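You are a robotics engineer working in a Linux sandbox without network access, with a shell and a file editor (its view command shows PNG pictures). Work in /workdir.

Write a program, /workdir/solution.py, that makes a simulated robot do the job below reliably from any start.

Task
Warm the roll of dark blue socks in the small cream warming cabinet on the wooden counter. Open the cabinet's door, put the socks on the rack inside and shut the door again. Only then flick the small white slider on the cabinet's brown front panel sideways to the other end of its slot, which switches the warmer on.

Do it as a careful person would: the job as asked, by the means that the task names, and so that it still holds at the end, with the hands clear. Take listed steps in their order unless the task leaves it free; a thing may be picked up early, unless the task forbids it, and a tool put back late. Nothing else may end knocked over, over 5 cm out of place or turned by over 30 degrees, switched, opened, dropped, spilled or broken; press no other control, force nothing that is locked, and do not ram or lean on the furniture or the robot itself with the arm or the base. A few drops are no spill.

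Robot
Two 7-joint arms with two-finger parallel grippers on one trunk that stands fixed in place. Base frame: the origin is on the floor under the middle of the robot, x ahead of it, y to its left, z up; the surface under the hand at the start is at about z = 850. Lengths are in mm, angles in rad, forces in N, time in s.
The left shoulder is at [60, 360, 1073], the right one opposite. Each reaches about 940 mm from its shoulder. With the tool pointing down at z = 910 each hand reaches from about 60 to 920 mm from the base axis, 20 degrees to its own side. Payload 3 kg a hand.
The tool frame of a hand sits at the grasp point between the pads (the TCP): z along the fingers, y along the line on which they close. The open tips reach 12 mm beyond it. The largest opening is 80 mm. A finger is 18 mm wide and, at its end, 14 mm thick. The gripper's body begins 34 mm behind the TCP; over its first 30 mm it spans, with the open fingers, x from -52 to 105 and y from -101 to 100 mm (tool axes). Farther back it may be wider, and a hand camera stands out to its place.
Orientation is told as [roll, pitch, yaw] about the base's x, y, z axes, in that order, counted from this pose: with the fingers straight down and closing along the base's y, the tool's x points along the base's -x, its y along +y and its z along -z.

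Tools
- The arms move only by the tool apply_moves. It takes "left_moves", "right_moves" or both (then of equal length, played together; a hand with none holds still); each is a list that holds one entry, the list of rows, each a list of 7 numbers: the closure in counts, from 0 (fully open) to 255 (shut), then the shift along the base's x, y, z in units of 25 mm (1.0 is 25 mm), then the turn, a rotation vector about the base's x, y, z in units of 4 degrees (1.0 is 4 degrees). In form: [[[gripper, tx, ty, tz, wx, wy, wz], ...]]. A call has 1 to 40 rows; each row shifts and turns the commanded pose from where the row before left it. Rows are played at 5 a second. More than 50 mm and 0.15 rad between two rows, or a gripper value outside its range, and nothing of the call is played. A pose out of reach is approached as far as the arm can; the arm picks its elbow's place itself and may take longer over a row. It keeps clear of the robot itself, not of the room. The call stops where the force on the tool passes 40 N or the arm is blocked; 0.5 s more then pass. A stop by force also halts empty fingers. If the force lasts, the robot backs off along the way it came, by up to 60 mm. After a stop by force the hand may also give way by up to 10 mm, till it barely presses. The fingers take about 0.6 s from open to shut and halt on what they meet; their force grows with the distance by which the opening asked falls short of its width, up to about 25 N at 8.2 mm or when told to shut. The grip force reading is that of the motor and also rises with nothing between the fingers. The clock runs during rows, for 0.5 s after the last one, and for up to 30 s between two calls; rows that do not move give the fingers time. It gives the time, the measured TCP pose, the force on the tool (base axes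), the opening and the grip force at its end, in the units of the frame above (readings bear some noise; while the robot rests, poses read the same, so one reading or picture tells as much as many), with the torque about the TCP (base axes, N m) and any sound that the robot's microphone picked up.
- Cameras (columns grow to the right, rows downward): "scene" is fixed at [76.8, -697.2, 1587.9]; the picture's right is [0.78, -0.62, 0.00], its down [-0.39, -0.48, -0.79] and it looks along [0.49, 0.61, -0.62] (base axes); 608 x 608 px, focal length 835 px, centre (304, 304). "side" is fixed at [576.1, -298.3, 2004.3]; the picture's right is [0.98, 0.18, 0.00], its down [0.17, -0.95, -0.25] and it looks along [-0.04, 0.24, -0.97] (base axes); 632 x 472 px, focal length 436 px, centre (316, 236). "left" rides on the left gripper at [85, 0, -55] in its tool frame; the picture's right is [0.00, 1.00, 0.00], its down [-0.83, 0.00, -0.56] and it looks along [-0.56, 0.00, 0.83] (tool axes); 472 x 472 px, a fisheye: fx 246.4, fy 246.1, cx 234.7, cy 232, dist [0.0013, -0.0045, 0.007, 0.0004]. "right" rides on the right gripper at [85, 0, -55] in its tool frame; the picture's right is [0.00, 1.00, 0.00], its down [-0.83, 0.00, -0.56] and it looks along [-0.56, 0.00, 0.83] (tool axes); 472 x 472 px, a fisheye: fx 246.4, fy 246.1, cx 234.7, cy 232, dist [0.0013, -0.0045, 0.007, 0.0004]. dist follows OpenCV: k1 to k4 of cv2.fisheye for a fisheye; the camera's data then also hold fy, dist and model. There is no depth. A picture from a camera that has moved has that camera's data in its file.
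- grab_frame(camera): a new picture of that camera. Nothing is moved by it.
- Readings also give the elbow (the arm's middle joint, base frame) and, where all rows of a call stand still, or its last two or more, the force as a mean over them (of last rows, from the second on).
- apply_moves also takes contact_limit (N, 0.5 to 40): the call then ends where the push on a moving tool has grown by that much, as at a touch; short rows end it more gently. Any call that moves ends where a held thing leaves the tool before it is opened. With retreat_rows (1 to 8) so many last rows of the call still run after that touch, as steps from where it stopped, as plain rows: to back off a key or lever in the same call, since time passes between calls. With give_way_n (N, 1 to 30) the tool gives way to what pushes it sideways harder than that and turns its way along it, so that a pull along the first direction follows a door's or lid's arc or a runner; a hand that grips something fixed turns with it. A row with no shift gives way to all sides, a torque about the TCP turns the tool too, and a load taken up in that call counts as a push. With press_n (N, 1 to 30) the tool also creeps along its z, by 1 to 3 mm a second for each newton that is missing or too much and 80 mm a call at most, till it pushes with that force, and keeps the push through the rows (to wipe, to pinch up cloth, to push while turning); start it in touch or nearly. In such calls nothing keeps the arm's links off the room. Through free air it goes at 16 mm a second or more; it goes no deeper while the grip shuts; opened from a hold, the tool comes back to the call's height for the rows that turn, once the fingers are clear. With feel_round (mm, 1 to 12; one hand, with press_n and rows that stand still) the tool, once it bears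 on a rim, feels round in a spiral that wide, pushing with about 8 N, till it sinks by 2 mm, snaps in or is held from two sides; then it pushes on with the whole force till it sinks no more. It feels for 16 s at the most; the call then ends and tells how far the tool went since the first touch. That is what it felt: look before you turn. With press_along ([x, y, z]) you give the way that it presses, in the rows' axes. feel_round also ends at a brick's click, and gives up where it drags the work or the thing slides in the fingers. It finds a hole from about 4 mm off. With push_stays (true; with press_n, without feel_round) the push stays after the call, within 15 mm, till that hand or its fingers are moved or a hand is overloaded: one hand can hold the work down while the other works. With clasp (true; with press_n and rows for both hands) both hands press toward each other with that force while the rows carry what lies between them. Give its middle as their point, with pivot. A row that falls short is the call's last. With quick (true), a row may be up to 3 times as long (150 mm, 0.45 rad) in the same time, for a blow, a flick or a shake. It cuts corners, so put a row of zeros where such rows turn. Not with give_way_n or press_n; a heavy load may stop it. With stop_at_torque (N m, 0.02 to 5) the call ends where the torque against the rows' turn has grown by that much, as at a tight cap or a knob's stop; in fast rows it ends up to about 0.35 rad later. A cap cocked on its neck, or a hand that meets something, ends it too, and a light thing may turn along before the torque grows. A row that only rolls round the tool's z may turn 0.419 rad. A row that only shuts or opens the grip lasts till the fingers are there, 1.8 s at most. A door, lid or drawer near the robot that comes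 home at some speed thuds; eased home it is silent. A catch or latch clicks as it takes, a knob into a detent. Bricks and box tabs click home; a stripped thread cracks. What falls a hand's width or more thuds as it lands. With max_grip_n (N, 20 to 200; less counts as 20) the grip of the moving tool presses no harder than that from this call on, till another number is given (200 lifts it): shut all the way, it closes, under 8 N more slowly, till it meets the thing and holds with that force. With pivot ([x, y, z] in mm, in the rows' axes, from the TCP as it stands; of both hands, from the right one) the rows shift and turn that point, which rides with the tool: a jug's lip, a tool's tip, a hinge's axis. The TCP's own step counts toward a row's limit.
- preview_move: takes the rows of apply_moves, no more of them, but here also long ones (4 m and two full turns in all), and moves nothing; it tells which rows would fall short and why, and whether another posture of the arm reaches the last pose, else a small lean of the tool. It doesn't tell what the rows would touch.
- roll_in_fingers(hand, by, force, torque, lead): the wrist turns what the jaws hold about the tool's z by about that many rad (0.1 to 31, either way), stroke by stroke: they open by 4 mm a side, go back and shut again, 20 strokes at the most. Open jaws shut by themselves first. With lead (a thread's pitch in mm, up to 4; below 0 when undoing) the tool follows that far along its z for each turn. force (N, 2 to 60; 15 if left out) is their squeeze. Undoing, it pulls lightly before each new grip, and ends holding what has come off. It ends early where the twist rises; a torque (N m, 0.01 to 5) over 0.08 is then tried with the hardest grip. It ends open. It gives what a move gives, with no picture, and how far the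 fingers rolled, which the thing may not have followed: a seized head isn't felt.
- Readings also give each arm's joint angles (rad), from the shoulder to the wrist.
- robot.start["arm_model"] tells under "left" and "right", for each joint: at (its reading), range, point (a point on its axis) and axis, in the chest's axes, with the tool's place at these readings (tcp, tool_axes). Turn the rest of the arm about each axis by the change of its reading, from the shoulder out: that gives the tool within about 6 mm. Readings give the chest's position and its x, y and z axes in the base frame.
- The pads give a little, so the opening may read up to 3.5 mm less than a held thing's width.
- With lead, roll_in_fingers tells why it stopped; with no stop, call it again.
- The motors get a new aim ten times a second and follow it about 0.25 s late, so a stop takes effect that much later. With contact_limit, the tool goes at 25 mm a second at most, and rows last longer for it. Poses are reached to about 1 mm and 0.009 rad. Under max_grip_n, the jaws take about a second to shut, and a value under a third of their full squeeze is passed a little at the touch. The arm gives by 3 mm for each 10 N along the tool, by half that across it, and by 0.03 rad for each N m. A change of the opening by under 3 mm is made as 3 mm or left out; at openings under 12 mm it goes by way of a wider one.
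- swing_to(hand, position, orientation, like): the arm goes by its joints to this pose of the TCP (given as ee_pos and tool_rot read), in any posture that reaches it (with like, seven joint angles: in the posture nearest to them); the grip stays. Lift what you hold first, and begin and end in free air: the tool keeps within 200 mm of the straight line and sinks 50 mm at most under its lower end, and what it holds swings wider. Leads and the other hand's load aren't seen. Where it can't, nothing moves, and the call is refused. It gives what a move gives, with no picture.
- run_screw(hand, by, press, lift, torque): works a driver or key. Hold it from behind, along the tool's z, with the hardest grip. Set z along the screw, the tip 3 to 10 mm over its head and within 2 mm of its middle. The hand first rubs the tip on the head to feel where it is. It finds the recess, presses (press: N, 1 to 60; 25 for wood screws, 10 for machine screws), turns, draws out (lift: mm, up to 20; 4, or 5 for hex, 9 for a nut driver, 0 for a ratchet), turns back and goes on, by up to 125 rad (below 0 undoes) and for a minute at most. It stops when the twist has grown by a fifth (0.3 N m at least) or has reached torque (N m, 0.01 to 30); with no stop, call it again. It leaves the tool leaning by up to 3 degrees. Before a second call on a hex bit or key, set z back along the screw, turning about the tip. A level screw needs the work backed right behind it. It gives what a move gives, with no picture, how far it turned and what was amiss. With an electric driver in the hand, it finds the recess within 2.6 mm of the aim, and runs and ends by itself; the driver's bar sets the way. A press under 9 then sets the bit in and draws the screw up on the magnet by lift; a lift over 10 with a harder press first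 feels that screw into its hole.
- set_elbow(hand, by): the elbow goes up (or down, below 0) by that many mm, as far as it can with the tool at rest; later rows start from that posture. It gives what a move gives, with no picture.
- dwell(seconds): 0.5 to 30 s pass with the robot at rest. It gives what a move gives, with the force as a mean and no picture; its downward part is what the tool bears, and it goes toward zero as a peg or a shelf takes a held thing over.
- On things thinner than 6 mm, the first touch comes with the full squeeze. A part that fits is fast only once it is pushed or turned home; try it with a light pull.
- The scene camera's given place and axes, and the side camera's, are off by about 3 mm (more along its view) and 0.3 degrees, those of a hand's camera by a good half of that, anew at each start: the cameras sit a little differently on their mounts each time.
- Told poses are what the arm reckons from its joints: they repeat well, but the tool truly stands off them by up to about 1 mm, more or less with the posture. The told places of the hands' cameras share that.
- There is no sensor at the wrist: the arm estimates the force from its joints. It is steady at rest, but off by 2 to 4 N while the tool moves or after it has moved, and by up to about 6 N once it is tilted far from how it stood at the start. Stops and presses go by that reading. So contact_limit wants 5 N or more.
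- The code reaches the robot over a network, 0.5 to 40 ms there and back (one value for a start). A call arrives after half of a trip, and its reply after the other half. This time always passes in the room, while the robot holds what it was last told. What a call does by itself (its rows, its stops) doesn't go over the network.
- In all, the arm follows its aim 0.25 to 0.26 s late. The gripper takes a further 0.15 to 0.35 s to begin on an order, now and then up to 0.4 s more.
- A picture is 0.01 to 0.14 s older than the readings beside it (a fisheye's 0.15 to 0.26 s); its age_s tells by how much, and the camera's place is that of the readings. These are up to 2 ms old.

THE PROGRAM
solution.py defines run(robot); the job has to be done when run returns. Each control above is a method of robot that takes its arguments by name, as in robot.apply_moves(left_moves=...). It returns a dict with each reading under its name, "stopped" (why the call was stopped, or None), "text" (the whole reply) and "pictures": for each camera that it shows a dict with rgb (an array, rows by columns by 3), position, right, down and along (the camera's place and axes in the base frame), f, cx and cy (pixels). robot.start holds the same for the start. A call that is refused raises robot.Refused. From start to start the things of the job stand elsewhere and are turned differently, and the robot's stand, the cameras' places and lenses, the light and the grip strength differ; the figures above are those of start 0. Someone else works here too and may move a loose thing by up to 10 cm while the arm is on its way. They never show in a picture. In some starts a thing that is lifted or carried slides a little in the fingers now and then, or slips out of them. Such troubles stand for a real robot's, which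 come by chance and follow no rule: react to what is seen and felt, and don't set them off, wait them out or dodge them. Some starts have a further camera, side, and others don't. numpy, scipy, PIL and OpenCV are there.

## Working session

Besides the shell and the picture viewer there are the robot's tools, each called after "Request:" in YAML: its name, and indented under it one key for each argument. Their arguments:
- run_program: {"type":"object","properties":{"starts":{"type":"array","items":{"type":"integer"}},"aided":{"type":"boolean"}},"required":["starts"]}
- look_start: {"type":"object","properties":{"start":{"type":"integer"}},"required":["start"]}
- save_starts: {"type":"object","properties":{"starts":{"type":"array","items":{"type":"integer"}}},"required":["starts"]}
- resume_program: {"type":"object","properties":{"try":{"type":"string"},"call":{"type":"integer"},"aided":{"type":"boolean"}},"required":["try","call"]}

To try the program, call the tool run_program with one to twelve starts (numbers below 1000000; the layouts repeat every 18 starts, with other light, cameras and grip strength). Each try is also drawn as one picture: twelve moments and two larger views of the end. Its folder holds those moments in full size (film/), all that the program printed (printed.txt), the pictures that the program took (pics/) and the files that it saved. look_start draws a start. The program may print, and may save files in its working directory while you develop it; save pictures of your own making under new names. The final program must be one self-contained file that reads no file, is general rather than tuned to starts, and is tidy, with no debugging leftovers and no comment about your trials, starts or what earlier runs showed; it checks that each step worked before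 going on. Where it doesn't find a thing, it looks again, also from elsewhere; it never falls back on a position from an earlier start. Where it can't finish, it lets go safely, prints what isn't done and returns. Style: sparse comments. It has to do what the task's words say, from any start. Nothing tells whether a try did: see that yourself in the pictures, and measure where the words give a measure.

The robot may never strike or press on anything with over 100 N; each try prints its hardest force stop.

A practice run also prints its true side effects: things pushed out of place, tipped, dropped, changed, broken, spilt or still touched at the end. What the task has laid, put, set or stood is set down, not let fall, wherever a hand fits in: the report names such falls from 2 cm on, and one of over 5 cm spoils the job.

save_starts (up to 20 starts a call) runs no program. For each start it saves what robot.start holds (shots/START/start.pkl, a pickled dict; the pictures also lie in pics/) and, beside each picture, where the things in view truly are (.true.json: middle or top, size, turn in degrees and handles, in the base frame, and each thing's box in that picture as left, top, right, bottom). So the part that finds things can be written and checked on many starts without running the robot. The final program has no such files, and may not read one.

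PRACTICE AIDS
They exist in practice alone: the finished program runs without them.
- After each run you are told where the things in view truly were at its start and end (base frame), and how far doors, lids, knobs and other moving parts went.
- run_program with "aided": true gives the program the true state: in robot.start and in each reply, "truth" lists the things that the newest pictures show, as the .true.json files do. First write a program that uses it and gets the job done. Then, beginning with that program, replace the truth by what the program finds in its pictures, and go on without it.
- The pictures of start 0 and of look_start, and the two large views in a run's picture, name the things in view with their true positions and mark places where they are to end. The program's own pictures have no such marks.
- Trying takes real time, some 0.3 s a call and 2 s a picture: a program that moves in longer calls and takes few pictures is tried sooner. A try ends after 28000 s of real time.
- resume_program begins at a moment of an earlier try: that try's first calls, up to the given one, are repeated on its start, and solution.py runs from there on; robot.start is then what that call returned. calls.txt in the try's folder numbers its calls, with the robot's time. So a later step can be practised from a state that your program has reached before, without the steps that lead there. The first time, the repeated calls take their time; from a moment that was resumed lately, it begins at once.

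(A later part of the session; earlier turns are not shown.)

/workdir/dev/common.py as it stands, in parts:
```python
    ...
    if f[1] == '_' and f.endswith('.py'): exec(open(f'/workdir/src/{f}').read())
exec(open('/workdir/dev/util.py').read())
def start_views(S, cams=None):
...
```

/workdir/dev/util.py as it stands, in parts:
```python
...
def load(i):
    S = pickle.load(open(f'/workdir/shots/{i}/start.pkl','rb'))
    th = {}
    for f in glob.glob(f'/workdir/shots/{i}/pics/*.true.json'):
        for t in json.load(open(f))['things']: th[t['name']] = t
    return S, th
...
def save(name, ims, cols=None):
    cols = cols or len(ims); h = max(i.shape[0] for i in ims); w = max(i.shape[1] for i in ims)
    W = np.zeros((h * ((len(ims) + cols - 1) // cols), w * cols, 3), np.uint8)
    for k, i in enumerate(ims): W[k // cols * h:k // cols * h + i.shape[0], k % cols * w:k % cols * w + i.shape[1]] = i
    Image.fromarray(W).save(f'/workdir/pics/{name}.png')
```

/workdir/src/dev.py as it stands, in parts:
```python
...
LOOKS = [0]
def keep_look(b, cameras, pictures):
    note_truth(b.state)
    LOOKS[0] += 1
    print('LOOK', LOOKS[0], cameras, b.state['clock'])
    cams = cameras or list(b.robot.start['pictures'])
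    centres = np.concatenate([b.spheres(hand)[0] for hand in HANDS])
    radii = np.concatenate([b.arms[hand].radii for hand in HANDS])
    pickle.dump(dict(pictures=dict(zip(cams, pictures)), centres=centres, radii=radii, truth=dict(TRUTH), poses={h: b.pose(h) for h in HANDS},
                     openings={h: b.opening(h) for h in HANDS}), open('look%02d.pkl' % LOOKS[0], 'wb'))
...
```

```bash
cd /workdir && ls runs && cut -c1-230 runs/007_start0/printed.txt | head -175
```

```text
002_start0
003_start0
004_start0
007_start0
STEP find the cabinet
FIT survey [731.8 239.8] -0.15 door 0.0 291 0.84 err [-0.9  1.9] -0.15 door 0.0
STEP open the door
PLAN handle ('left', (10, 40, 60, True), np.float64(1.01), array([-0.38,  1.28,  1.52,  1.96, -2.35,  1.62, -1.37]))
REST right [132. 117.  81. 156.  89. 154. 152. 152. 150.]
ROUTE right 80 3
  r swing 0.05 t 5.8 [623.4, -319.9, 1531.1] F [2.4, -0.6, 1.0] op 80.0 0.0  door 0.0 sw 0.0 socks [643.0, -358.0, 880.0] 108.0 0 
  r swing 0.01 t 7.4 [568.0, -401.4, 1374.6] F [3.7, -0.6, 2.6] op 80.0 0.0  door 0.0 sw 0.0 socks [643.0, -358.0, 880.0] 108.0 0 
  r swing 0.01 t 8.9 [456.0, -461.1, 1219.3] F [2.2, 1.6, 1.8] op 80.0 0.0  door 0.0 sw 0.0 socks [643.0, -358.0, 880.0] 108.0 0 
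  l play3 t 10.9 [467.3, 259.8, 1121.8] F [-0.1, 0.0, -0.5] op 33.9 0.0  door 0.0 sw 0.0 socks [643.0, -358.0, 880.0] 108.0 0 
ROUTE left 80 None
ROUTE left 50 3
  l swing 0.04 t 12.5 [403.7, 194.8, 984.1] F [-1.6, -0.9, 2.0] op 33.9 0.0  door 0.0 sw 0.0 socks [643.0, -358.0, 880.0] 108.0 0 
  l swing 0.02 t 13.9 [328.1, 139.1, 911.7] F [-1.4, -0.7, 2.5] op 33.9 0.1  door 0.0 sw 0.0 socks [643.0, -358.0, 880.0] 108.0 0 
  l swing 0.02 t 15.4 [259.2, 56.0, 905.7] F [0.5, 0.2, -0.2] op 33.9 0.1  door 0.0 sw 0.0 socks [643.0, -358.0, 880.0] 108.0 0 
  l swing 0.06 t 16.7 [374.6, -19.3, 911.3] F [-0.5, -1.2, -1.2] op 33.9 0.1  door 0.0 sw 0.0 socks [643.0, -358.0, 880.0] 108.0 0 
  l swing 0.09 t 18.1 [505.8, -60.6, 948.3] F [1.0, 0.8, -1.9] op 33.9 0.1  door 0.0 sw 0.0 socks [643.0, -358.0, 880.0] 108.0 0 
  l swing 0.09 t 19.5 [643.4, -39.7, 1003.6] F [0.4, -1.6, -1.5] op 33.9 0.0  door 0.0 sw 0.0 socks [643.0, -358.0, 880.0] 108.0 0 
LOOK 1 ('left',) 20.5
FIT refit [733.3 236.3] -0.11 door -0.0 65 0.84 err [ 0.8 -1.7] -0.11 door 0.0
FOLLOW 0.85
  l play1 t 21.5 [645.0, -43.1, 1003.5] F [1.5, -1.3, -2.6] op 33.9 0.2  door 0.0 sw 0.0 socks [643.0, -358.0, 880.0] 108.0 0 
  l play4 t 24.7 [701.1, -33.8, 970.7] F [0.2, -2.9, -2.2] op 33.9 0.0  door 0.0 sw 0.0 socks [643.0, -358.0, 880.0] 108.0 0 
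  l play3 t 26.2 [700.7, -31.9, 970.5] F [-2.8, 3.4, -2.6] op 9.9 25.2  door -0.0 sw 0.0 socks [643.0, -358.0, 880.0] 108.0 0 
  l play9 t 28.6 [669.4, -26.4, 970.6] F [2.4, 2.0, -0.6] op 9.9 25.0  door 6.7 sw 0.0 socks [643.0, -358.0, 880.0] 108.0 0 
  l play24 t 45.0 [461.7, 269.6, 970.6] F [-6.9, -0.3, -3.9] op 9.9 25.0  door 89.9 sw -0.0 socks [643.0, -358.0, 880.0] 108.0 0 
  l play3 t 46.9 [461.8, 269.9, 970.6] F [0.9, -1.1, -3.7] op 33.9 0.1  door 89.9 sw 0.0 socks [643.0, -358.0, 880.0] 108.0 0 
  l play4 t 48.3 [430.1, 309.1, 999.9] F [0.8, -1.5, -3.7] op 33.9 0.1  door 89.9 sw 0.0 socks [643.0, -358.0, 880.0] 108.0 0 
LOOK 2 ('left',) 49.3
FIT refit [730.6 239.6] 0.79 door 89.8 39 0.75 err [2.3 1.2] 0.79 door 89.9
STEP put the socks on the rack
LOOK 3 () 50.6
SOCKS (array([ -95., -594.,  880.]), -72, 0) 0.98 err [1.9 3.3 0. ] 1
PLAN socks ('right', (1, 0, -220, -140, 100), np.float64(0.73), array([ 0.15,  0.25,  0.23,  2.11, -1.09,  1.18, -0.87]))
REST left [160. 132.  58. 133.  67. 134. 133. 134. 133.]
ROUTE right 80 None
ROUTE right 50 2
  r swing 0.07 t 56.9 [549.3, -418.8, 1104.8] F [2.7, -0.5, 2.4] op 80.0 0.0  door 89.9 sw 0.0 socks [643.0, -358.0, 880.0] 108.0 0 
  r swing 0.00 t 58.3 [619.8, -286.1, 975.2] F [1.2, -1.4, 3.0] op 80.0 0.0  door 89.9 sw 0.0 socks [643.0, -358.0, 880.0] 108.0 0 
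LOOK 4 ('right',) 59.4
SOCKS (array([ -91., -597.,  880.]), 107, 0) 1.0 err [-1.7 -0.1 -0.1] 0
FOLLOW 0.73
  r play4 t 62.1 [630.8, -307.0, 937.5] F [1.0, -0.2, 0.8] op 80.0 0.0  door 89.9 sw 0.0 socks [643.0, -358.0, 880.0] 108.0 0 
LOOK 5 ('right',) 63.2
SOCKS (array([ -92., -596.,  880.]), 107, 0) 1.0 err [-0.6  0.3 -0.1] 0
FOLLOW 0.73
  r play5 t 66.7 [640.0, -332.8, 882.8] F [1.5, -2.8, 1.3] op 80.0 0.0  door 89.9 sw 0.0 socks [643.0, -358.0, 880.0] 108.0 0 
LOOK 6 ('right',) 67.7
SOCKS (array([ -93., -595.,  880.]), 107, 0) 1.0 err [-0.   1.3 -0.1] 0
  r play3 t 70.1 [639.8, -332.6, 882.8] F [1.6, -3.0, 1.0] op 44.2 15.4  door 89.9 sw 0.0 socks [649.0, -362.0, 880.0] 108.0 1 
  r play5 t 71.6 [639.2, -332.9, 922.5] F [1.9, -2.5, 0.3] op 42.2 20.5  door 89.9 sw 0.0 socks [649.0, -362.0, 919.0] 108.0 1 
LOOK 7 ('right',) 72.7
  r play37 t 80.8 [615.6, 17.9, 923.0] F [1.4, -1.1, 3.6] op 42.2 0.0  door 89.9 sw 0.0 socks [643.0, 11.0, 880.0] -178.0 9 
LOOK 8 ('right',) 81.8
FIT refit [731.7 242.5] -0.1 door 89.8 18 0.82 err [-0.7  4.6] -0.1 door 89.9
  r play14 t 82.4 [617.6, 18.3, 923.0] F [0.0, -3.2, 3.3] op 0.0 19.2  door 89.9 sw 0.0 socks [643.0, 16.0, 879.0] -178.0 0 ['stopped in row 1 (right hand): the held thing left the tool; the commanded pose is now the measured one'
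  r play3 t 84.2 [617.3, 18.1, 922.8] F [0.4, -3.1, 2.8] op 80.0 0.0  door 89.9 sw 0.0 socks [643.0, 16.0, 880.0] -178.0 0 
  r play4 t 85.5 [570.3, 18.2, 960.6] F [0.5, -1.2, 2.7] op 80.0 0.2  door 89.9 sw 0.0 socks [643.0, 16.0, 880.0] -178.0 0 
  r play3 t 87.7 [570.0, 18.2, 1000.4] F [1.5, 0.2, 2.3] op 80.0 0.2  door 89.9 sw 0.0 socks [643.0, 16.0, 880.0] -178.0 0 
LOOK 9 () 88.7
SOCKS (array([ -90., -217.,  880.]), 180, 0) 1.0 err [-0.4 -1.1 -0. ] -1
PLAN socks ('left', (1, 24, -160, -140, 100), np.float64(0.73), array([-1.8 , -0.26,  2.37,  2.21, -1.61,  0.34, -0.99]))
REST right [-85. 146.  72. 146.  80. 145. 144. 144. 143.]
ROUTE right 80 None
ROUTE right 50 2
  r swing 0.05 t 94.1 [609.3, -134.3, 1104.3] F [2.7, -1.7, 1.5] op 80.0 0.0  door 89.9 sw 0.0 socks [643.0, 16.0, 880.0] -178.0 0 
  r swing 0.01 t 95.6 [554.7, -250.5, 1168.7] F [3.4, -0.2, 1.7] op 80.0 0.1  door 89.9 sw 0.0 socks [643.0, 16.0, 880.0] -178.0 0 
  r swing 0.02 t 97.0 [460.4, -279.0, 1219.1] F [2.7, 1.2, 1.2] op 80.0 0.1  door 89.9 sw 0.0 socks [643.0, 16.0, 880.0] -178.0 0 
  l play3 t 98.8 [430.2, 308.9, 1000.6] F [0.8, -2.1, -3.3] op 79.7 0.1  door 89.9 sw 0.0 socks [643.0, 16.0, 880.0] -178.0 0 
ROUTE left 80 None
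ROUTE left 50 5
  l swing 0.03 t 100.4 [565.5, 508.5, 1024.9] F [0.8, -1.8, -2.7] op 79.7 0.1  door 89.9 sw 0.0 socks [643.0, 16.0, 880.0] -178.0 0 
  l swing 0.01 t 101.7 [610.7, 348.1, 1183.0] F [1.2, -2.3, -4.3] op 79.7 0.1  door 89.9 sw 0.0 socks [643.0, 16.0, 880.0] -178.0 0 
  l swing 0.01 t 103.0 [619.6, 149.8, 1184.2] F [2.3, -0.2, -3.5] op 79.7 0.0  door 89.9 sw 0.0 socks [643.0, 16.0, 880.0] -178.0 0 
  l swing 0.15 t 105.1 [552.0, -43.6, 1089.4] F [0.7, -2.6, -2.8] op 79.7 0.0  door 89.9 sw 0.0 socks [643.0, 16.0, 880.0] -178.0 0 
  l swing 0.11 t 107.0 [569.2, 20.2, 974.8] F [0.4, -2.1, -2.8] op 79.7 0.0  door 89.9 sw 0.0 socks [643.0, 16.0, 880.0] -178.0 0 
LOOK 10 ('left',) 108.0
SOCKS (array([ -89., -222.,  880.]), 2, 0) 1.0 err [-1.9  3.7 -0.1] 1
FOLLOW 0.67
  l play4 t 110.8 [591.4, 14.2, 938.5] F [0.2, -1.8, -2.3] op 79.7 0.1  door 89.9 sw 0.0 socks [643.0, 16.0, 880.0] -178.0 0 
LOOK 11 ('left',) 111.9
SOCKS (array([ -89., -221.,  880.]), 2, 0) 1.0 err [-1.6  3.6 -0.1] 0
FOLLOW 0.62
  l play5 t 115.3 [619.2, 17.0, 882.9] F [1.0, -3.0, -2.5] op 79.7 0.0  door 89.9 sw 0.0 socks [643.0, 16.0, 880.0] -178.0 0 
LOOK 12 ('left',) 116.4
SOCKS (array([ -82., -222.,  880.]), 4, 0) 0.99 err [-8.5  4.  -0.1] 3
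  l play3 t 118.3 [619.2, 17.0, 883.0] F [1.1, -2.8, -2.6] op 48.3 15.7  door 89.9 sw 0.0 socks [647.0, 19.0, 880.0] -178.0 3 
  l play5 t 119.8 [618.9, 16.7, 923.4] F [1.0, -2.0, -1.8] op 41.9 22.2  door 89.9 sw 0.0 socks [646.0, 18.0, 920.0] -178.0 3 
LOOK 13 ('left',) 120.9
  l play9 t 123.4 [617.6, 68.4, 922.9] F [0.8, -2.1, -0.7] op 41.9 22.3  door 89.9 sw 0.0 socks [642.0, 81.0, 920.0] -155.0 3 
LOOK 14 ('left',) 124.4
FIT refit [730.1 241.9] 0.21 door 89.8 15 1.0 err [-0.9  3.8] 0.21 door 89.9
  l play14 t 132.8 [809.1, 90.4, 923.2] F [0.1, 0.0, -1.8] op 41.9 21.5  door 89.9 sw 0.0 socks [834.0, 103.0, 920.0] -155.0 3 
LOOK 15 ('left',) 133.9
  l play4 t 135.4 [809.5, 90.7, 911.2] F [-0.3, -1.4, -0.2] op 41.9 22.1  door 89.9 sw 0.0 socks [834.0, 103.0, 908.0] -155.0 3 
  l play3 t 137.1 [809.5, 90.8, 911.2] F [-0.4, -1.6, -0.2] op 79.7 0.0  door 89.9 sw 0.0 socks [833.0, 106.0, 908.0] -157.0 7 
  l play15 t 145.8 [617.8, 68.3, 923.2] F [0.8, -0.7, -1.5] op 79.7 0.0  door 89.9 sw 0.0 socks [835.0, 103.0, 908.0] -157.0 0 
LOOK 16 () 146.9
SOCKS (array([  94., -138.,  908.]), 19, 0) 0.99 err [8.2 1.4 0. ] -3
STEP shut the door
PLAN handle ('left', (40, 10, 60, True), np.float64(1.0), array([-2.  ,  0.88,  1.56,  2.66, -2.56, -0.28, -1.97]))
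REST right [122. 121.  84. 157.  91. 155. 154. 152. 151.]
ROUTE right 80 3
  r swing 0.04 t 149.5 [440.6, -252.9, 1164.3] F [3.1, 0.0, 1.2] op 80.0 0.0  door 89.9 sw 0.0 socks [835.0, 103.0, 908.0] -157.0 0 
  r swing 0.01 t 151.2 [456.0, -461.2, 1219.3] F [2.4, 1.6, 0.9] op 80.0 0.0  door 89.9 sw 0.0 socks [835.0, 103.0, 908.0] -157.0 0 
  l play3 t 153.3 [618.0, 67.8, 923.0] F [0.5, -0.2, -2.4] op 33.9 0.0  door 89.9 sw 0.0 socks [835.0, 103.0, 908.0] -157.0 0 
ROUTE left 80 None
ROUTE left 50 4
  l swing 0.12 t 155.2 [550.3, -49.6, 1100.7] F [-0.6, -0.4, -1.6] op 33.9 0.1  door 89.9 sw 0.0 socks [835.0, 103.0, 908.0] -157.0 0 
  l swing 0.04 t 156.8 [449.0, -44.7, 1313.5] F [0.5, -2.9, -5.2] op 33.9 0.1  door 89.9 sw 0.0 socks [835.0, 103.0, 908.0] -157.0 0 
  l swing 0.02 t 158.2 [557.6, 176.6, 1178.8] F [0.6, -1.1, -4.2] op 33.9 0.1  door 89.9 sw 0.0 socks [835.0, 103.0, 908.0] -157.0 0 
  l swing 0.03 t 159.6 [532.4, 380.7, 1034.2] F [1.9, -2.2, -2.5] op 33.9 0.0  door 89.9 sw 0.0 socks [835.0, 103.0, 908.0] -157.0 0 
  l swing 0.05 t 161.6 [418.0, 499.9, 903.9] F [1.6, -1.9, -2.8] op 33.9 0.0  door 89.9 sw 0.0 socks [835.0, 103.0, 908.0] -157.0 0 
  l swing 0.01 t 163.5 [423.6, 309.0, 1003.5] F [1.9, -1.5, -2.3] op 33.9 0.0  door 89.9 sw 0.0 socks [835.0, 103.0, 908.0] -157.0 0 
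FOLLOW 1.0
  l play1 t 164.3 [422.7, 310.0, 1003.3] F [1.8, -1.9, -2.3] op 33.9 0.1  door 89.9 sw 0.0 socks [835.0, 103.0, 908.0] -157.0 0 
  l play4 t 167.4 [459.5, 267.8, 970.5] F [0.9, -1.9, -3.1] op 33.9 0.1  door 88.8 sw 0.0 socks [835.0, 103.0, 908.0] -157.0 0 
  l play3 t 169.0 [459.3, 267.9, 970.5] F [0.0, -2.3, -2.9] op 9.9 24.8  door 89.0 sw 0.0 socks [835.0, 103.0, 908.0] -157.0 0 
  l play24 t 185.4 [668.5, -26.6, 970.5] F [-0.2, -7.0, -3.4] op 9.9 25.6  door 6.5 sw 0.0 socks [835.0, 103.0, 908.0] -157.0 0 
  l play9 t 187.7 [693.4, -31.5, 970.4] F [1.1, -5.9, -1.3] op 9.9 25.3  door 1.2 sw 0.0 socks [835.0, 103.0, 908.0] -157.0 0 
  l play2 t 188.7 [698.6, -32.1, 970.8] F [2.9, -9.1, -1.9] op 9.9 24.9  door 0.1 sw 0.0 socks [835.0, 103.0, 908.0] -157.0 0 ['heard: click']
  l play1 t 189.4 [699.2, -32.3, 970.8] F [-1.1, -7.8, -1.8] op 9.9 24.7  door -0.0 sw 0.0 socks [835.0, 103.0, 908.0] -157.0 0 
  l play1 t 190.2 [699.2, -32.3, 970.8] F [-7.1, -4.9, -1.9] op 9.9 25.0  door -0.0 sw 0.0 socks [835.0, 103.0, 908.0] -157.0 0 
  l play1 t 190.9 [699.2, -32.3, 970.8] F [-13.5, -1.4, -1.8] op 9.9 25.5  door -0.0 sw 0.0 socks [835.0, 103.0, 908.0] -157.0 0 
  l play1 t 191.7 [699.2, -32.3, 970.8] F [-17.2, 0.2, -1.8] op 9.9 25.4  door -0.0 sw 0.0 socks [835.0, 103.0, 908.0] -157.0 0 
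  l play3 t 193.9 [699.2, -32.3, 970.9] F [0.2, -2.3, -1.7] op 33.9 0.1  door 0.0 sw 0.0 socks [835.0, 103.0, 908.0] -157.0 0 
  l play3 t 195.2 [655.0, -39.3, 1000.8] F [1.7, -1.8, -2.9] op 33.9 0.2  door 0.0 sw 0.0 socks [835.0, 103.0, 908.0] -157.0 0 
LOOK 17 ('left',) 196.2
FIT refit [732.6 236.6] -0.18 door -0.5 63 0.86 err [-0.2 -1.3] -0.18 door 0.0
STEP switch the warmer on
PLAN slider ('right', (0, 72, True), np.float64(1.02), array([ 0.2 ,  0.27,  0.28,  2.18, -2.38,  0.71, -0.55]))
REST left [-50. 138.  64. 138.  72. 138. 137. 138. 136.]
ROUTE left 80 None
ROUTE left 50 2
  l swing 0.01 t 198.7 [634.0, 109.8, 916.2] F [1.1, -0.8, -0.7] op 33.9 0.0  door 0.0 sw 0.0 socks [835.0, 103.0, 908.0] -157.0 0 
  l swing 0.04 t 200.4 [600.6, 305.5, 967.8] F [-0.3, -1.7, 2.0] op 33.9 0.0  door 0.0 sw 0.0 socks [835.0, 103.0, 908.0] -157.0 0 
  l swing 0.04 t 202.7 [530.0, 422.1, 1083.7] F [-1.9, 1.2, 2.2] op 33.9 0.0  door 0.0 sw 0.0 socks [835.0, 103.0, 908.0] -157.0 0 
  l swing 0.01 t 204.2 [456.5, 460.4, 1219.2] F [-1.2, -1.6, -0.2] op 33.9 0.1  door 0.0 sw 0.0 socks [835.0, 103.0, 908.0] -157.0 0 
  r play3 t 206.0 [456.0, -461.0, 1219.1] F [2.7, 0.7, 0.6] op 30.1 0.0  door 0.0 sw 0.0 socks [835.0, 103.0, 908.0] -157.0 0 
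ROUTE right 80 3
  r swing 0.00 t 207.6 [505.3, -514.5, 1181.7] F [1.5, -0.2, 2.6] op 30.1 0.0  door 0.0 sw 0.0 socks [835.0, 103.0, 908.0] -157.0 0 
  r swing 0.04 t 209.2 [584.9, -504.3, 1161.5] F [0.6, -0.7, 1.5] op 30.1 0.1  door 0.0 sw 0.0 socks [835.0, 103.0, 908.0] -157.0 0 
  r swing 0.04 t 210.8 [660.6, -423.3, 1112.1] F [1.7, -3.7, 0.2] op 30.1 0.1  door 0.0 sw 0.0 socks [835.0, 103.0, 908.0] -157.0 0 
  r swing 0.01 t 212.5 [684.3, -300.0, 1022.6] F [1.0, -3.8, 1.9] op 30.1 0.1  door 0.0 sw 0.0 socks [835.0, 103.0, 908.0] -157.0 0 
  r swing 0.01 t 213.8 [655.8, -102.9, 979.4] F [0.5, -2.6, 2.0] op 30.1 0.0  door 0.0 sw 0.0 socks [835.0, 103.0, 908.0] -157.0 0 
LOOK 18 ('right',) 214.8
FIT refit [734.8 239.3] -0.43 door -0.0 56 0.95 err [0.7 1.5] -0.43 door 0.0
KNOB -341.75
FOLLOW 1.02
  r play1 t 215.8 [657.7, -102.6, 979.5] F [0.6, -1.7, 1.8] op 30.1 0.1  door 0.0 sw 0.0 socks [835.0, 103.0, 908.0] -157.0 0 
  r play4 t 218.8 [714.7, -102.7, 961.6] F [1.4, -1.2, 1.2] op 30.1 0.0  door 0.0 sw 0.0 socks [835.0, 103.0, 908.0] -157.0 0 
LOOK 19 ('right',) 219.8
  r play1 t 220.7 [714.2, -104.8, 962.0] F [2.9, -0.4, 2.7] op 30.1 0.1  door 0.0 sw 0.0 socks [835.0, 103.0, 908.0] -157.0 0 
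  r play1 t 221.5 [714.4, -106.6, 961.4] F [2.7, -0.3, 2.2] op 30.1 0.0  door 0.0 sw 0.0 socks [835.0, 103.0, 908.0] -157.0 0 
  r play1 t 222.2 [714.4, -108.3, 961.5] F [2.4, 0.0, 2.3] op 30.1 0.0  door 0.0 sw 0.0 socks [835.0, 103.0, 908.0] -157.0 0 
  r play1 t 223.0 [714.6, -110.5, 961.6] F [2.5, 1.2, 1.7] op 30.1 0.0  door 0.0 sw 0.0 socks [835.0, 103.0, 908.0] -157.0 0 
  r play1 t 223.7 [714.3, -112.1, 961.7] F [1.9, 3.4, 2.0] op 30.4 0.8  door 0.0 sw 0.1 socks [835.0, 103.0, 908.0] -157.0 0 
  r play1 t 224.5 [714.1, -112.8, 961.7] F [3.7, 5.1, 2.4] op 31.0 2.9  door 0.0 sw 0.6 socks [835.0, 103.0, 908.0] -157.0 0 
  r play1 t 225.2 [714.1, -115.4, 961.6] F [3.4, 3.4, 2.9] op 30.7 1.7  door 0.0 sw 3.2 socks [835.0, 103.0, 908.0] -157.0 0 
  r play1 t 226.0 [714.4, -118.3, 961.5] F [2.1, 0.9, 3.0] op 30.4 0.9  door 0.0 sw 6.3 socks [835.0, 103.0, 908.0] -157.0 0 
  r play1 t 226.7 [714.6, -121.0, 961.8] F [1.9, 0.6, 3.0] op 30.4 0.6  door 0.0 sw 9.3 socks [835.0, 103.0, 908.0] -157.0 0 
  r play1 t 227.5 [715.2, -122.8, 961.9] F [2.3, -1.3, 4.2] op 30.1 0.0  door 0.0 sw 14.0 socks [835.0, 103.0, 908.0] -157.0 0 ['heard: click']
  r play1 t 228.2 [714.9, -124.7, 961.6] F [3.0, -1.8, 4.2] op 30.1 0.1  door 0.0 sw 14.0 socks [835.0, 103.0, 908.0] -157.0 0 
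  r play1 t 229.0 [714.2, -126.1, 961.7] F [2.1, 0.9, 4.1] op 30.7 1.7  door 0.0 sw 14.0 socks [835.0, 103.0, 908.0] -157.0 0 
  r play1 t 229.7 [714.2, -126.4, 961.7] F [2.8, 3.7, 4.4] op 31.4 2.9  door 0.0 sw 14.0 socks [835.0, 103.0, 908.0] -157.0 0 
  r play1 t 230.5 [714.5, -119.5, 961.9] F [1.0, -3.6, 4.1] op 30.1 0.0  door 0.0 sw 14.0 socks [835.0, 103.0, 908.0] -157.0 0 
  r play4 t 231.8 [657.3, -118.7, 979.9] F [0.4, -1.3, 2.3] op 30.1 0.1  door 0.0 sw 14.0 socks [835.0, 103.0, 908.0] -157.0 0 
LOOK 20 ('right',) 232.9
FIT refit [734.8 239. ] -0.46 door -0.0 57 0.98 err [0.7 1.3] -0.46 door 0.0
KNOB -355.75
Done: the socks are on the rack, the door is shut and the warmer is on.
REST left [-840.  157.   83.  160.   92.  157.  156.  155.  154.]
ROUTE left 80 2
  l swing 0.01 t 234.6 [456.0, 460.8, 1218.7] F [-0.4, -1.7, -0.6] op 33.9 0.0  door 0.0 sw 14.0 socks [835.0, 103.0, 908.0] -157.0 0 
REST right [-840.  144.   70.  144.   77.  143.  142.  142.  141.]
```

View /workdir/runs/007_start0/film.png

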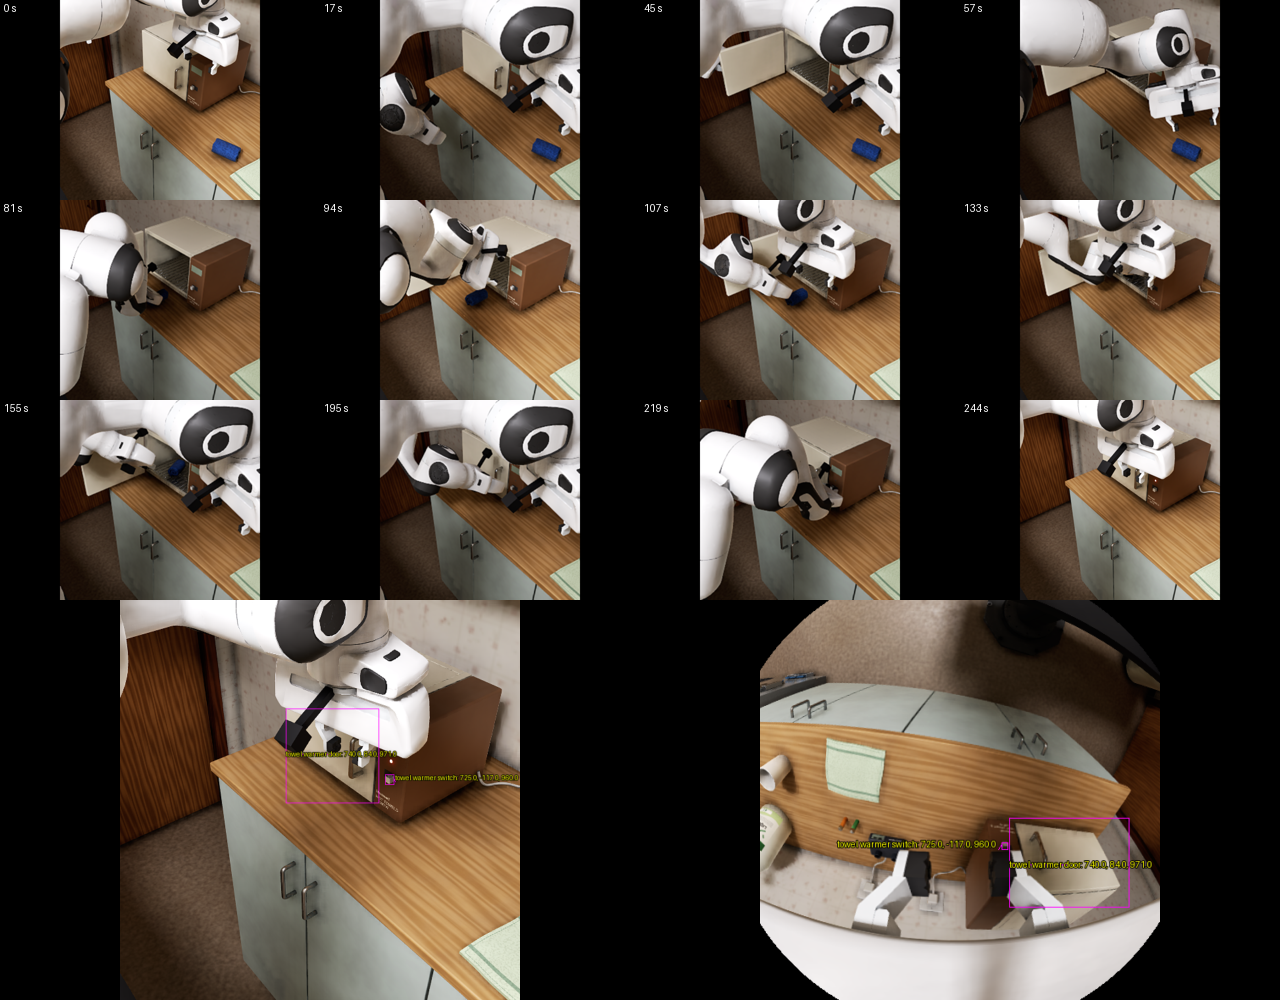

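```bash
cd /workdir && cat > dev/looks.py <<'EOF'
import sys
exec(open('/workdir/dev/util.py').read())
ims=[]
for a in sys.argv[1:]:
    if '_' in a: d=a; continue
    n,*c=a.split(':')
    L=pickle.load(open(f'/workdir/runs/{d}/look{int(n):02d}.pkl','rb'))
    for k,p in L['pictures'].items():
        if c and k not in c: continue
        im=cv2.resize(np.ascontiguousarray(p['rgb']),(472,int(472*p['rgb'].shape[0]/p['rgb'].shape[1]))); cv2.putText(im,f'{d[:3]} {n} {k}',(5,20),0,0.6,(255,255,0),2); ims.append(im)
save('ov',ims,min(4,len(ims)))
EOF
python3 dev/looks.py 007_start0 2 7 8 12 13 14 15 16:left 17 18 19 20
```

```text
(no output)
```

View /workdir/pics/ov.png

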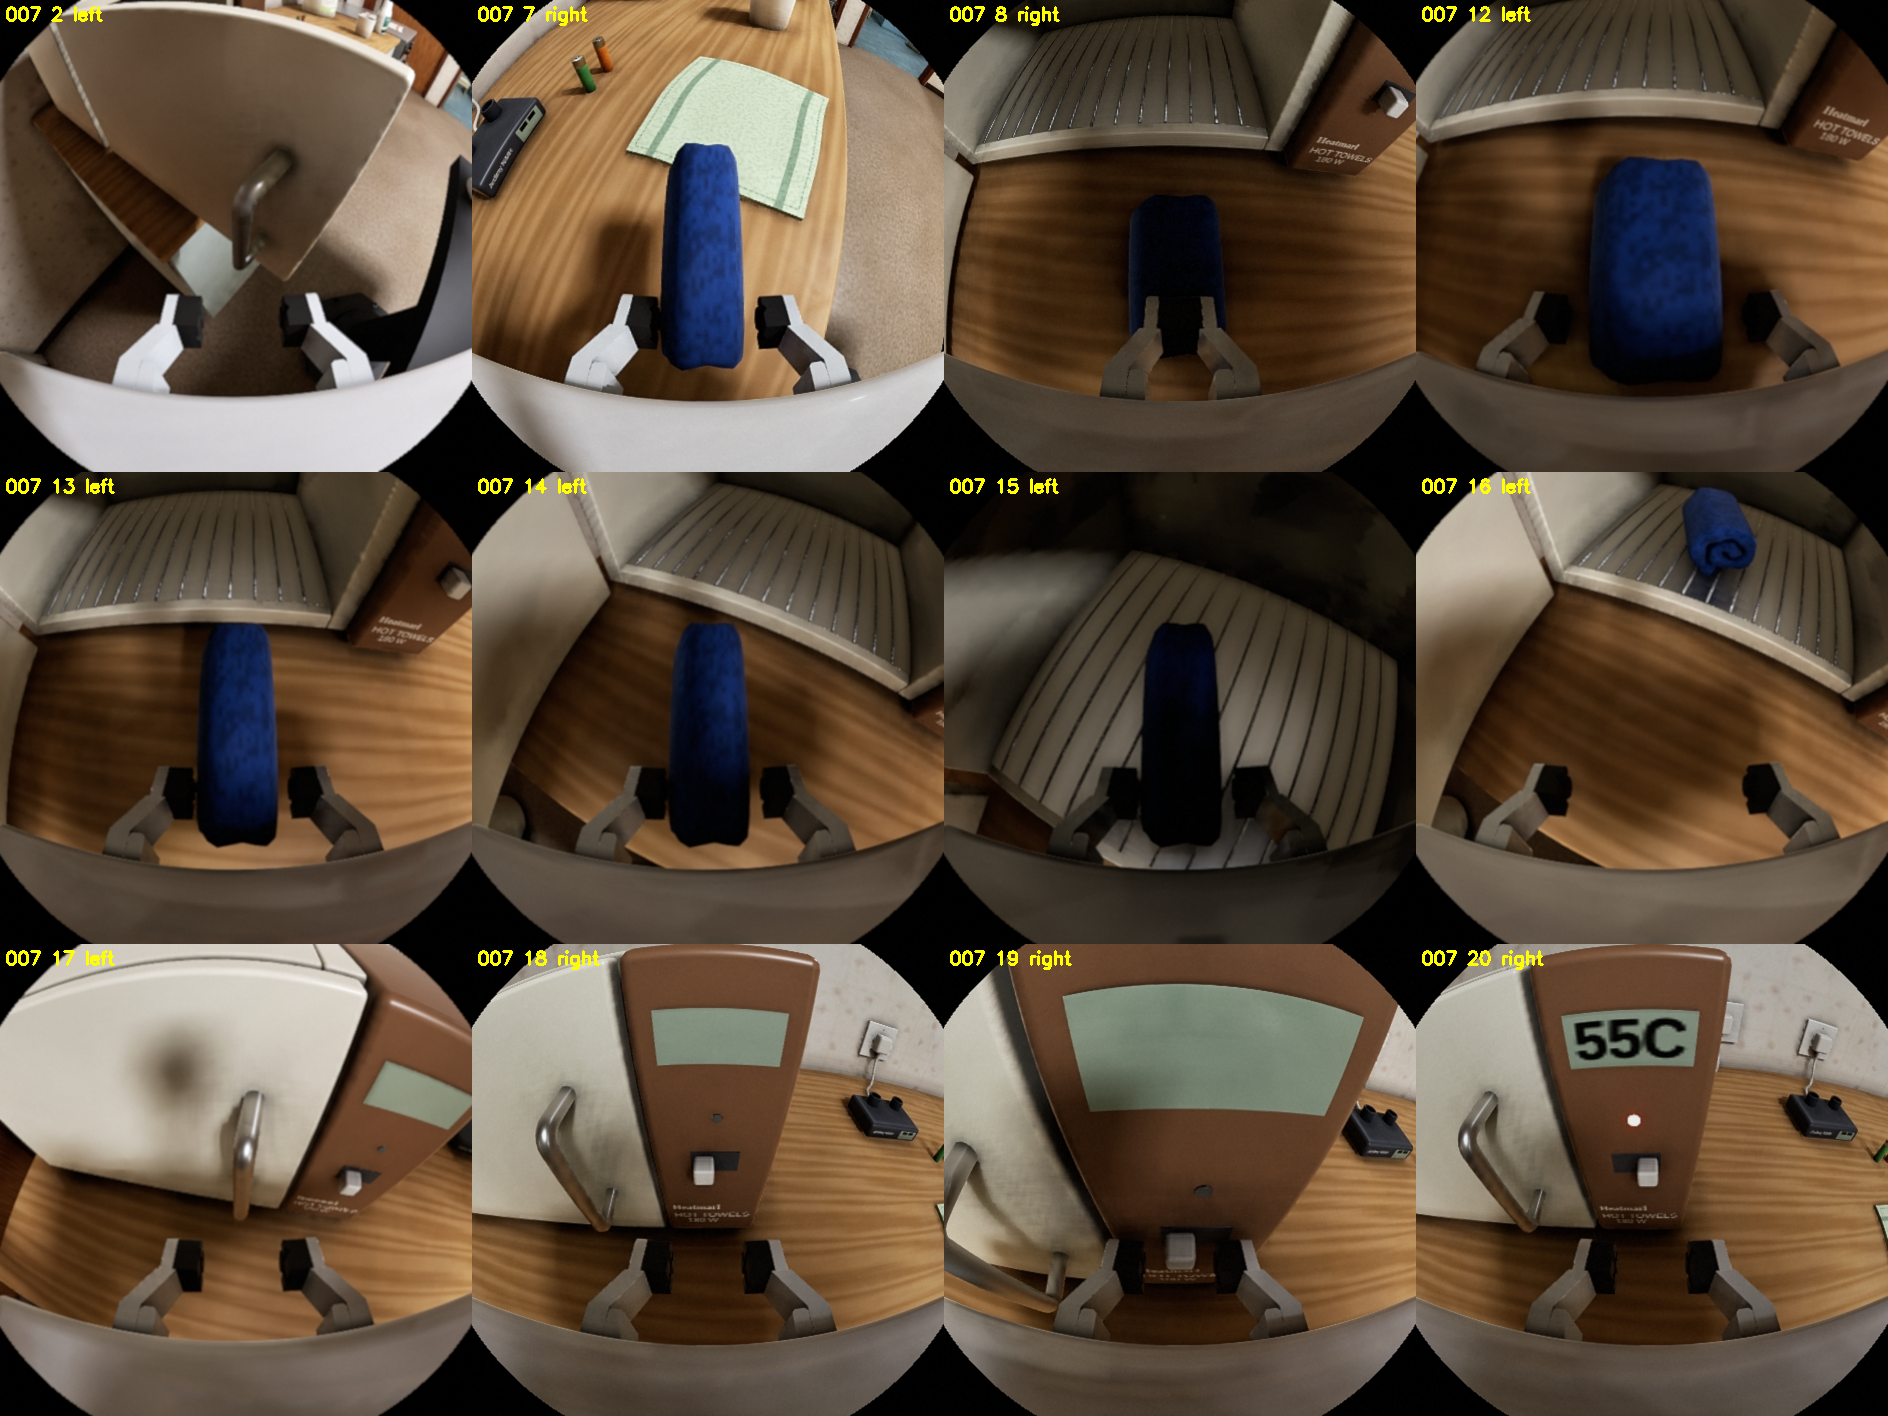

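```bash
cd /workdir && python3 - <<'EOF'
exec(open('/workdir/dev/util.py').read())
for n,h,col,rows in ((8,'right',232,range(180,300,10)),(12,'left',240,range(330,400,6)),(15,'left',238,range(130,390,20)),(14,'left',236,range(300,390,8))):
    p=pickle.load(open(f'/workdir/runs/007_start0/look{n:02d}.pkl','rb'))['pictures'][h]
    b=cv2.GaussianBlur(p['rgb'].astype(np.float32),(0,0),0.7)
    print(n,[tuple(int(round(x)) for x in b[r,col]) for r in rows])
p=pickle.load(open(f'/workdir/runs/007_start0/look08.pkl','rb'))['pictures']['right']
b=cv2.GaussianBlur(p['rgb'].astype(np.float32),(0,0),0.7); print([tuple(int(round(x)) for x in b[260,c]) for c in range(165,300,6)])
EOF
```

```text
8 [(43, 24, 7), (30, 15, 3), (2, 4, 13), (2, 3, 12), (3, 3, 7), (2, 3, 12), (1, 2, 9), (1, 3, 8), (3, 5, 9), (2, 2, 5), (2, 2, 5), (2, 3, 5)]
12 [(6, 18, 51), (5, 13, 41), (4, 10, 35), (3, 8, 29), (3, 5, 19), (2, 3, 8), (0, 1, 3), (1, 2, 3), (1, 1, 1), (19, 9, 4), (24, 11, 4), (34, 22, 17)]
15 [(56, 47, 33), (63, 54, 41), (2, 3, 10), (2, 3, 14), (2, 3, 11), (2, 3, 9), (1, 2, 5), (2, 2, 3), (1, 1, 2), (1, 1, 1), (1, 2, 2), (0, 0, 1), (5, 4, 2)]
14 [(3, 6, 22), (2, 3, 12), (2, 3, 9), (2, 3, 8), (2, 3, 7), (3, 3, 6), (2, 3, 6), (2, 3, 4), (1, 2, 3), (96, 71, 46), (134, 96, 59), (140, 102, 66)]
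[(31, 15, 3), (28, 14, 5), (21, 8, 3), (11, 5, 6), (13, 19, 34), (4, 7, 19), (2, 3, 10), (3, 3, 10), (1, 2, 9), (2, 2, 7), (2, 3, 7), (3, 4, 9), (1, 1, 6), (1, 1, 5), (2, 2, 6), (1, 1, 8), (3, 5, 14), (2, 4, 12), (6, 10, 23), (23, 12, 8), (30, 13, 4), (37, 19, 6), (40, 21, 6)]
```

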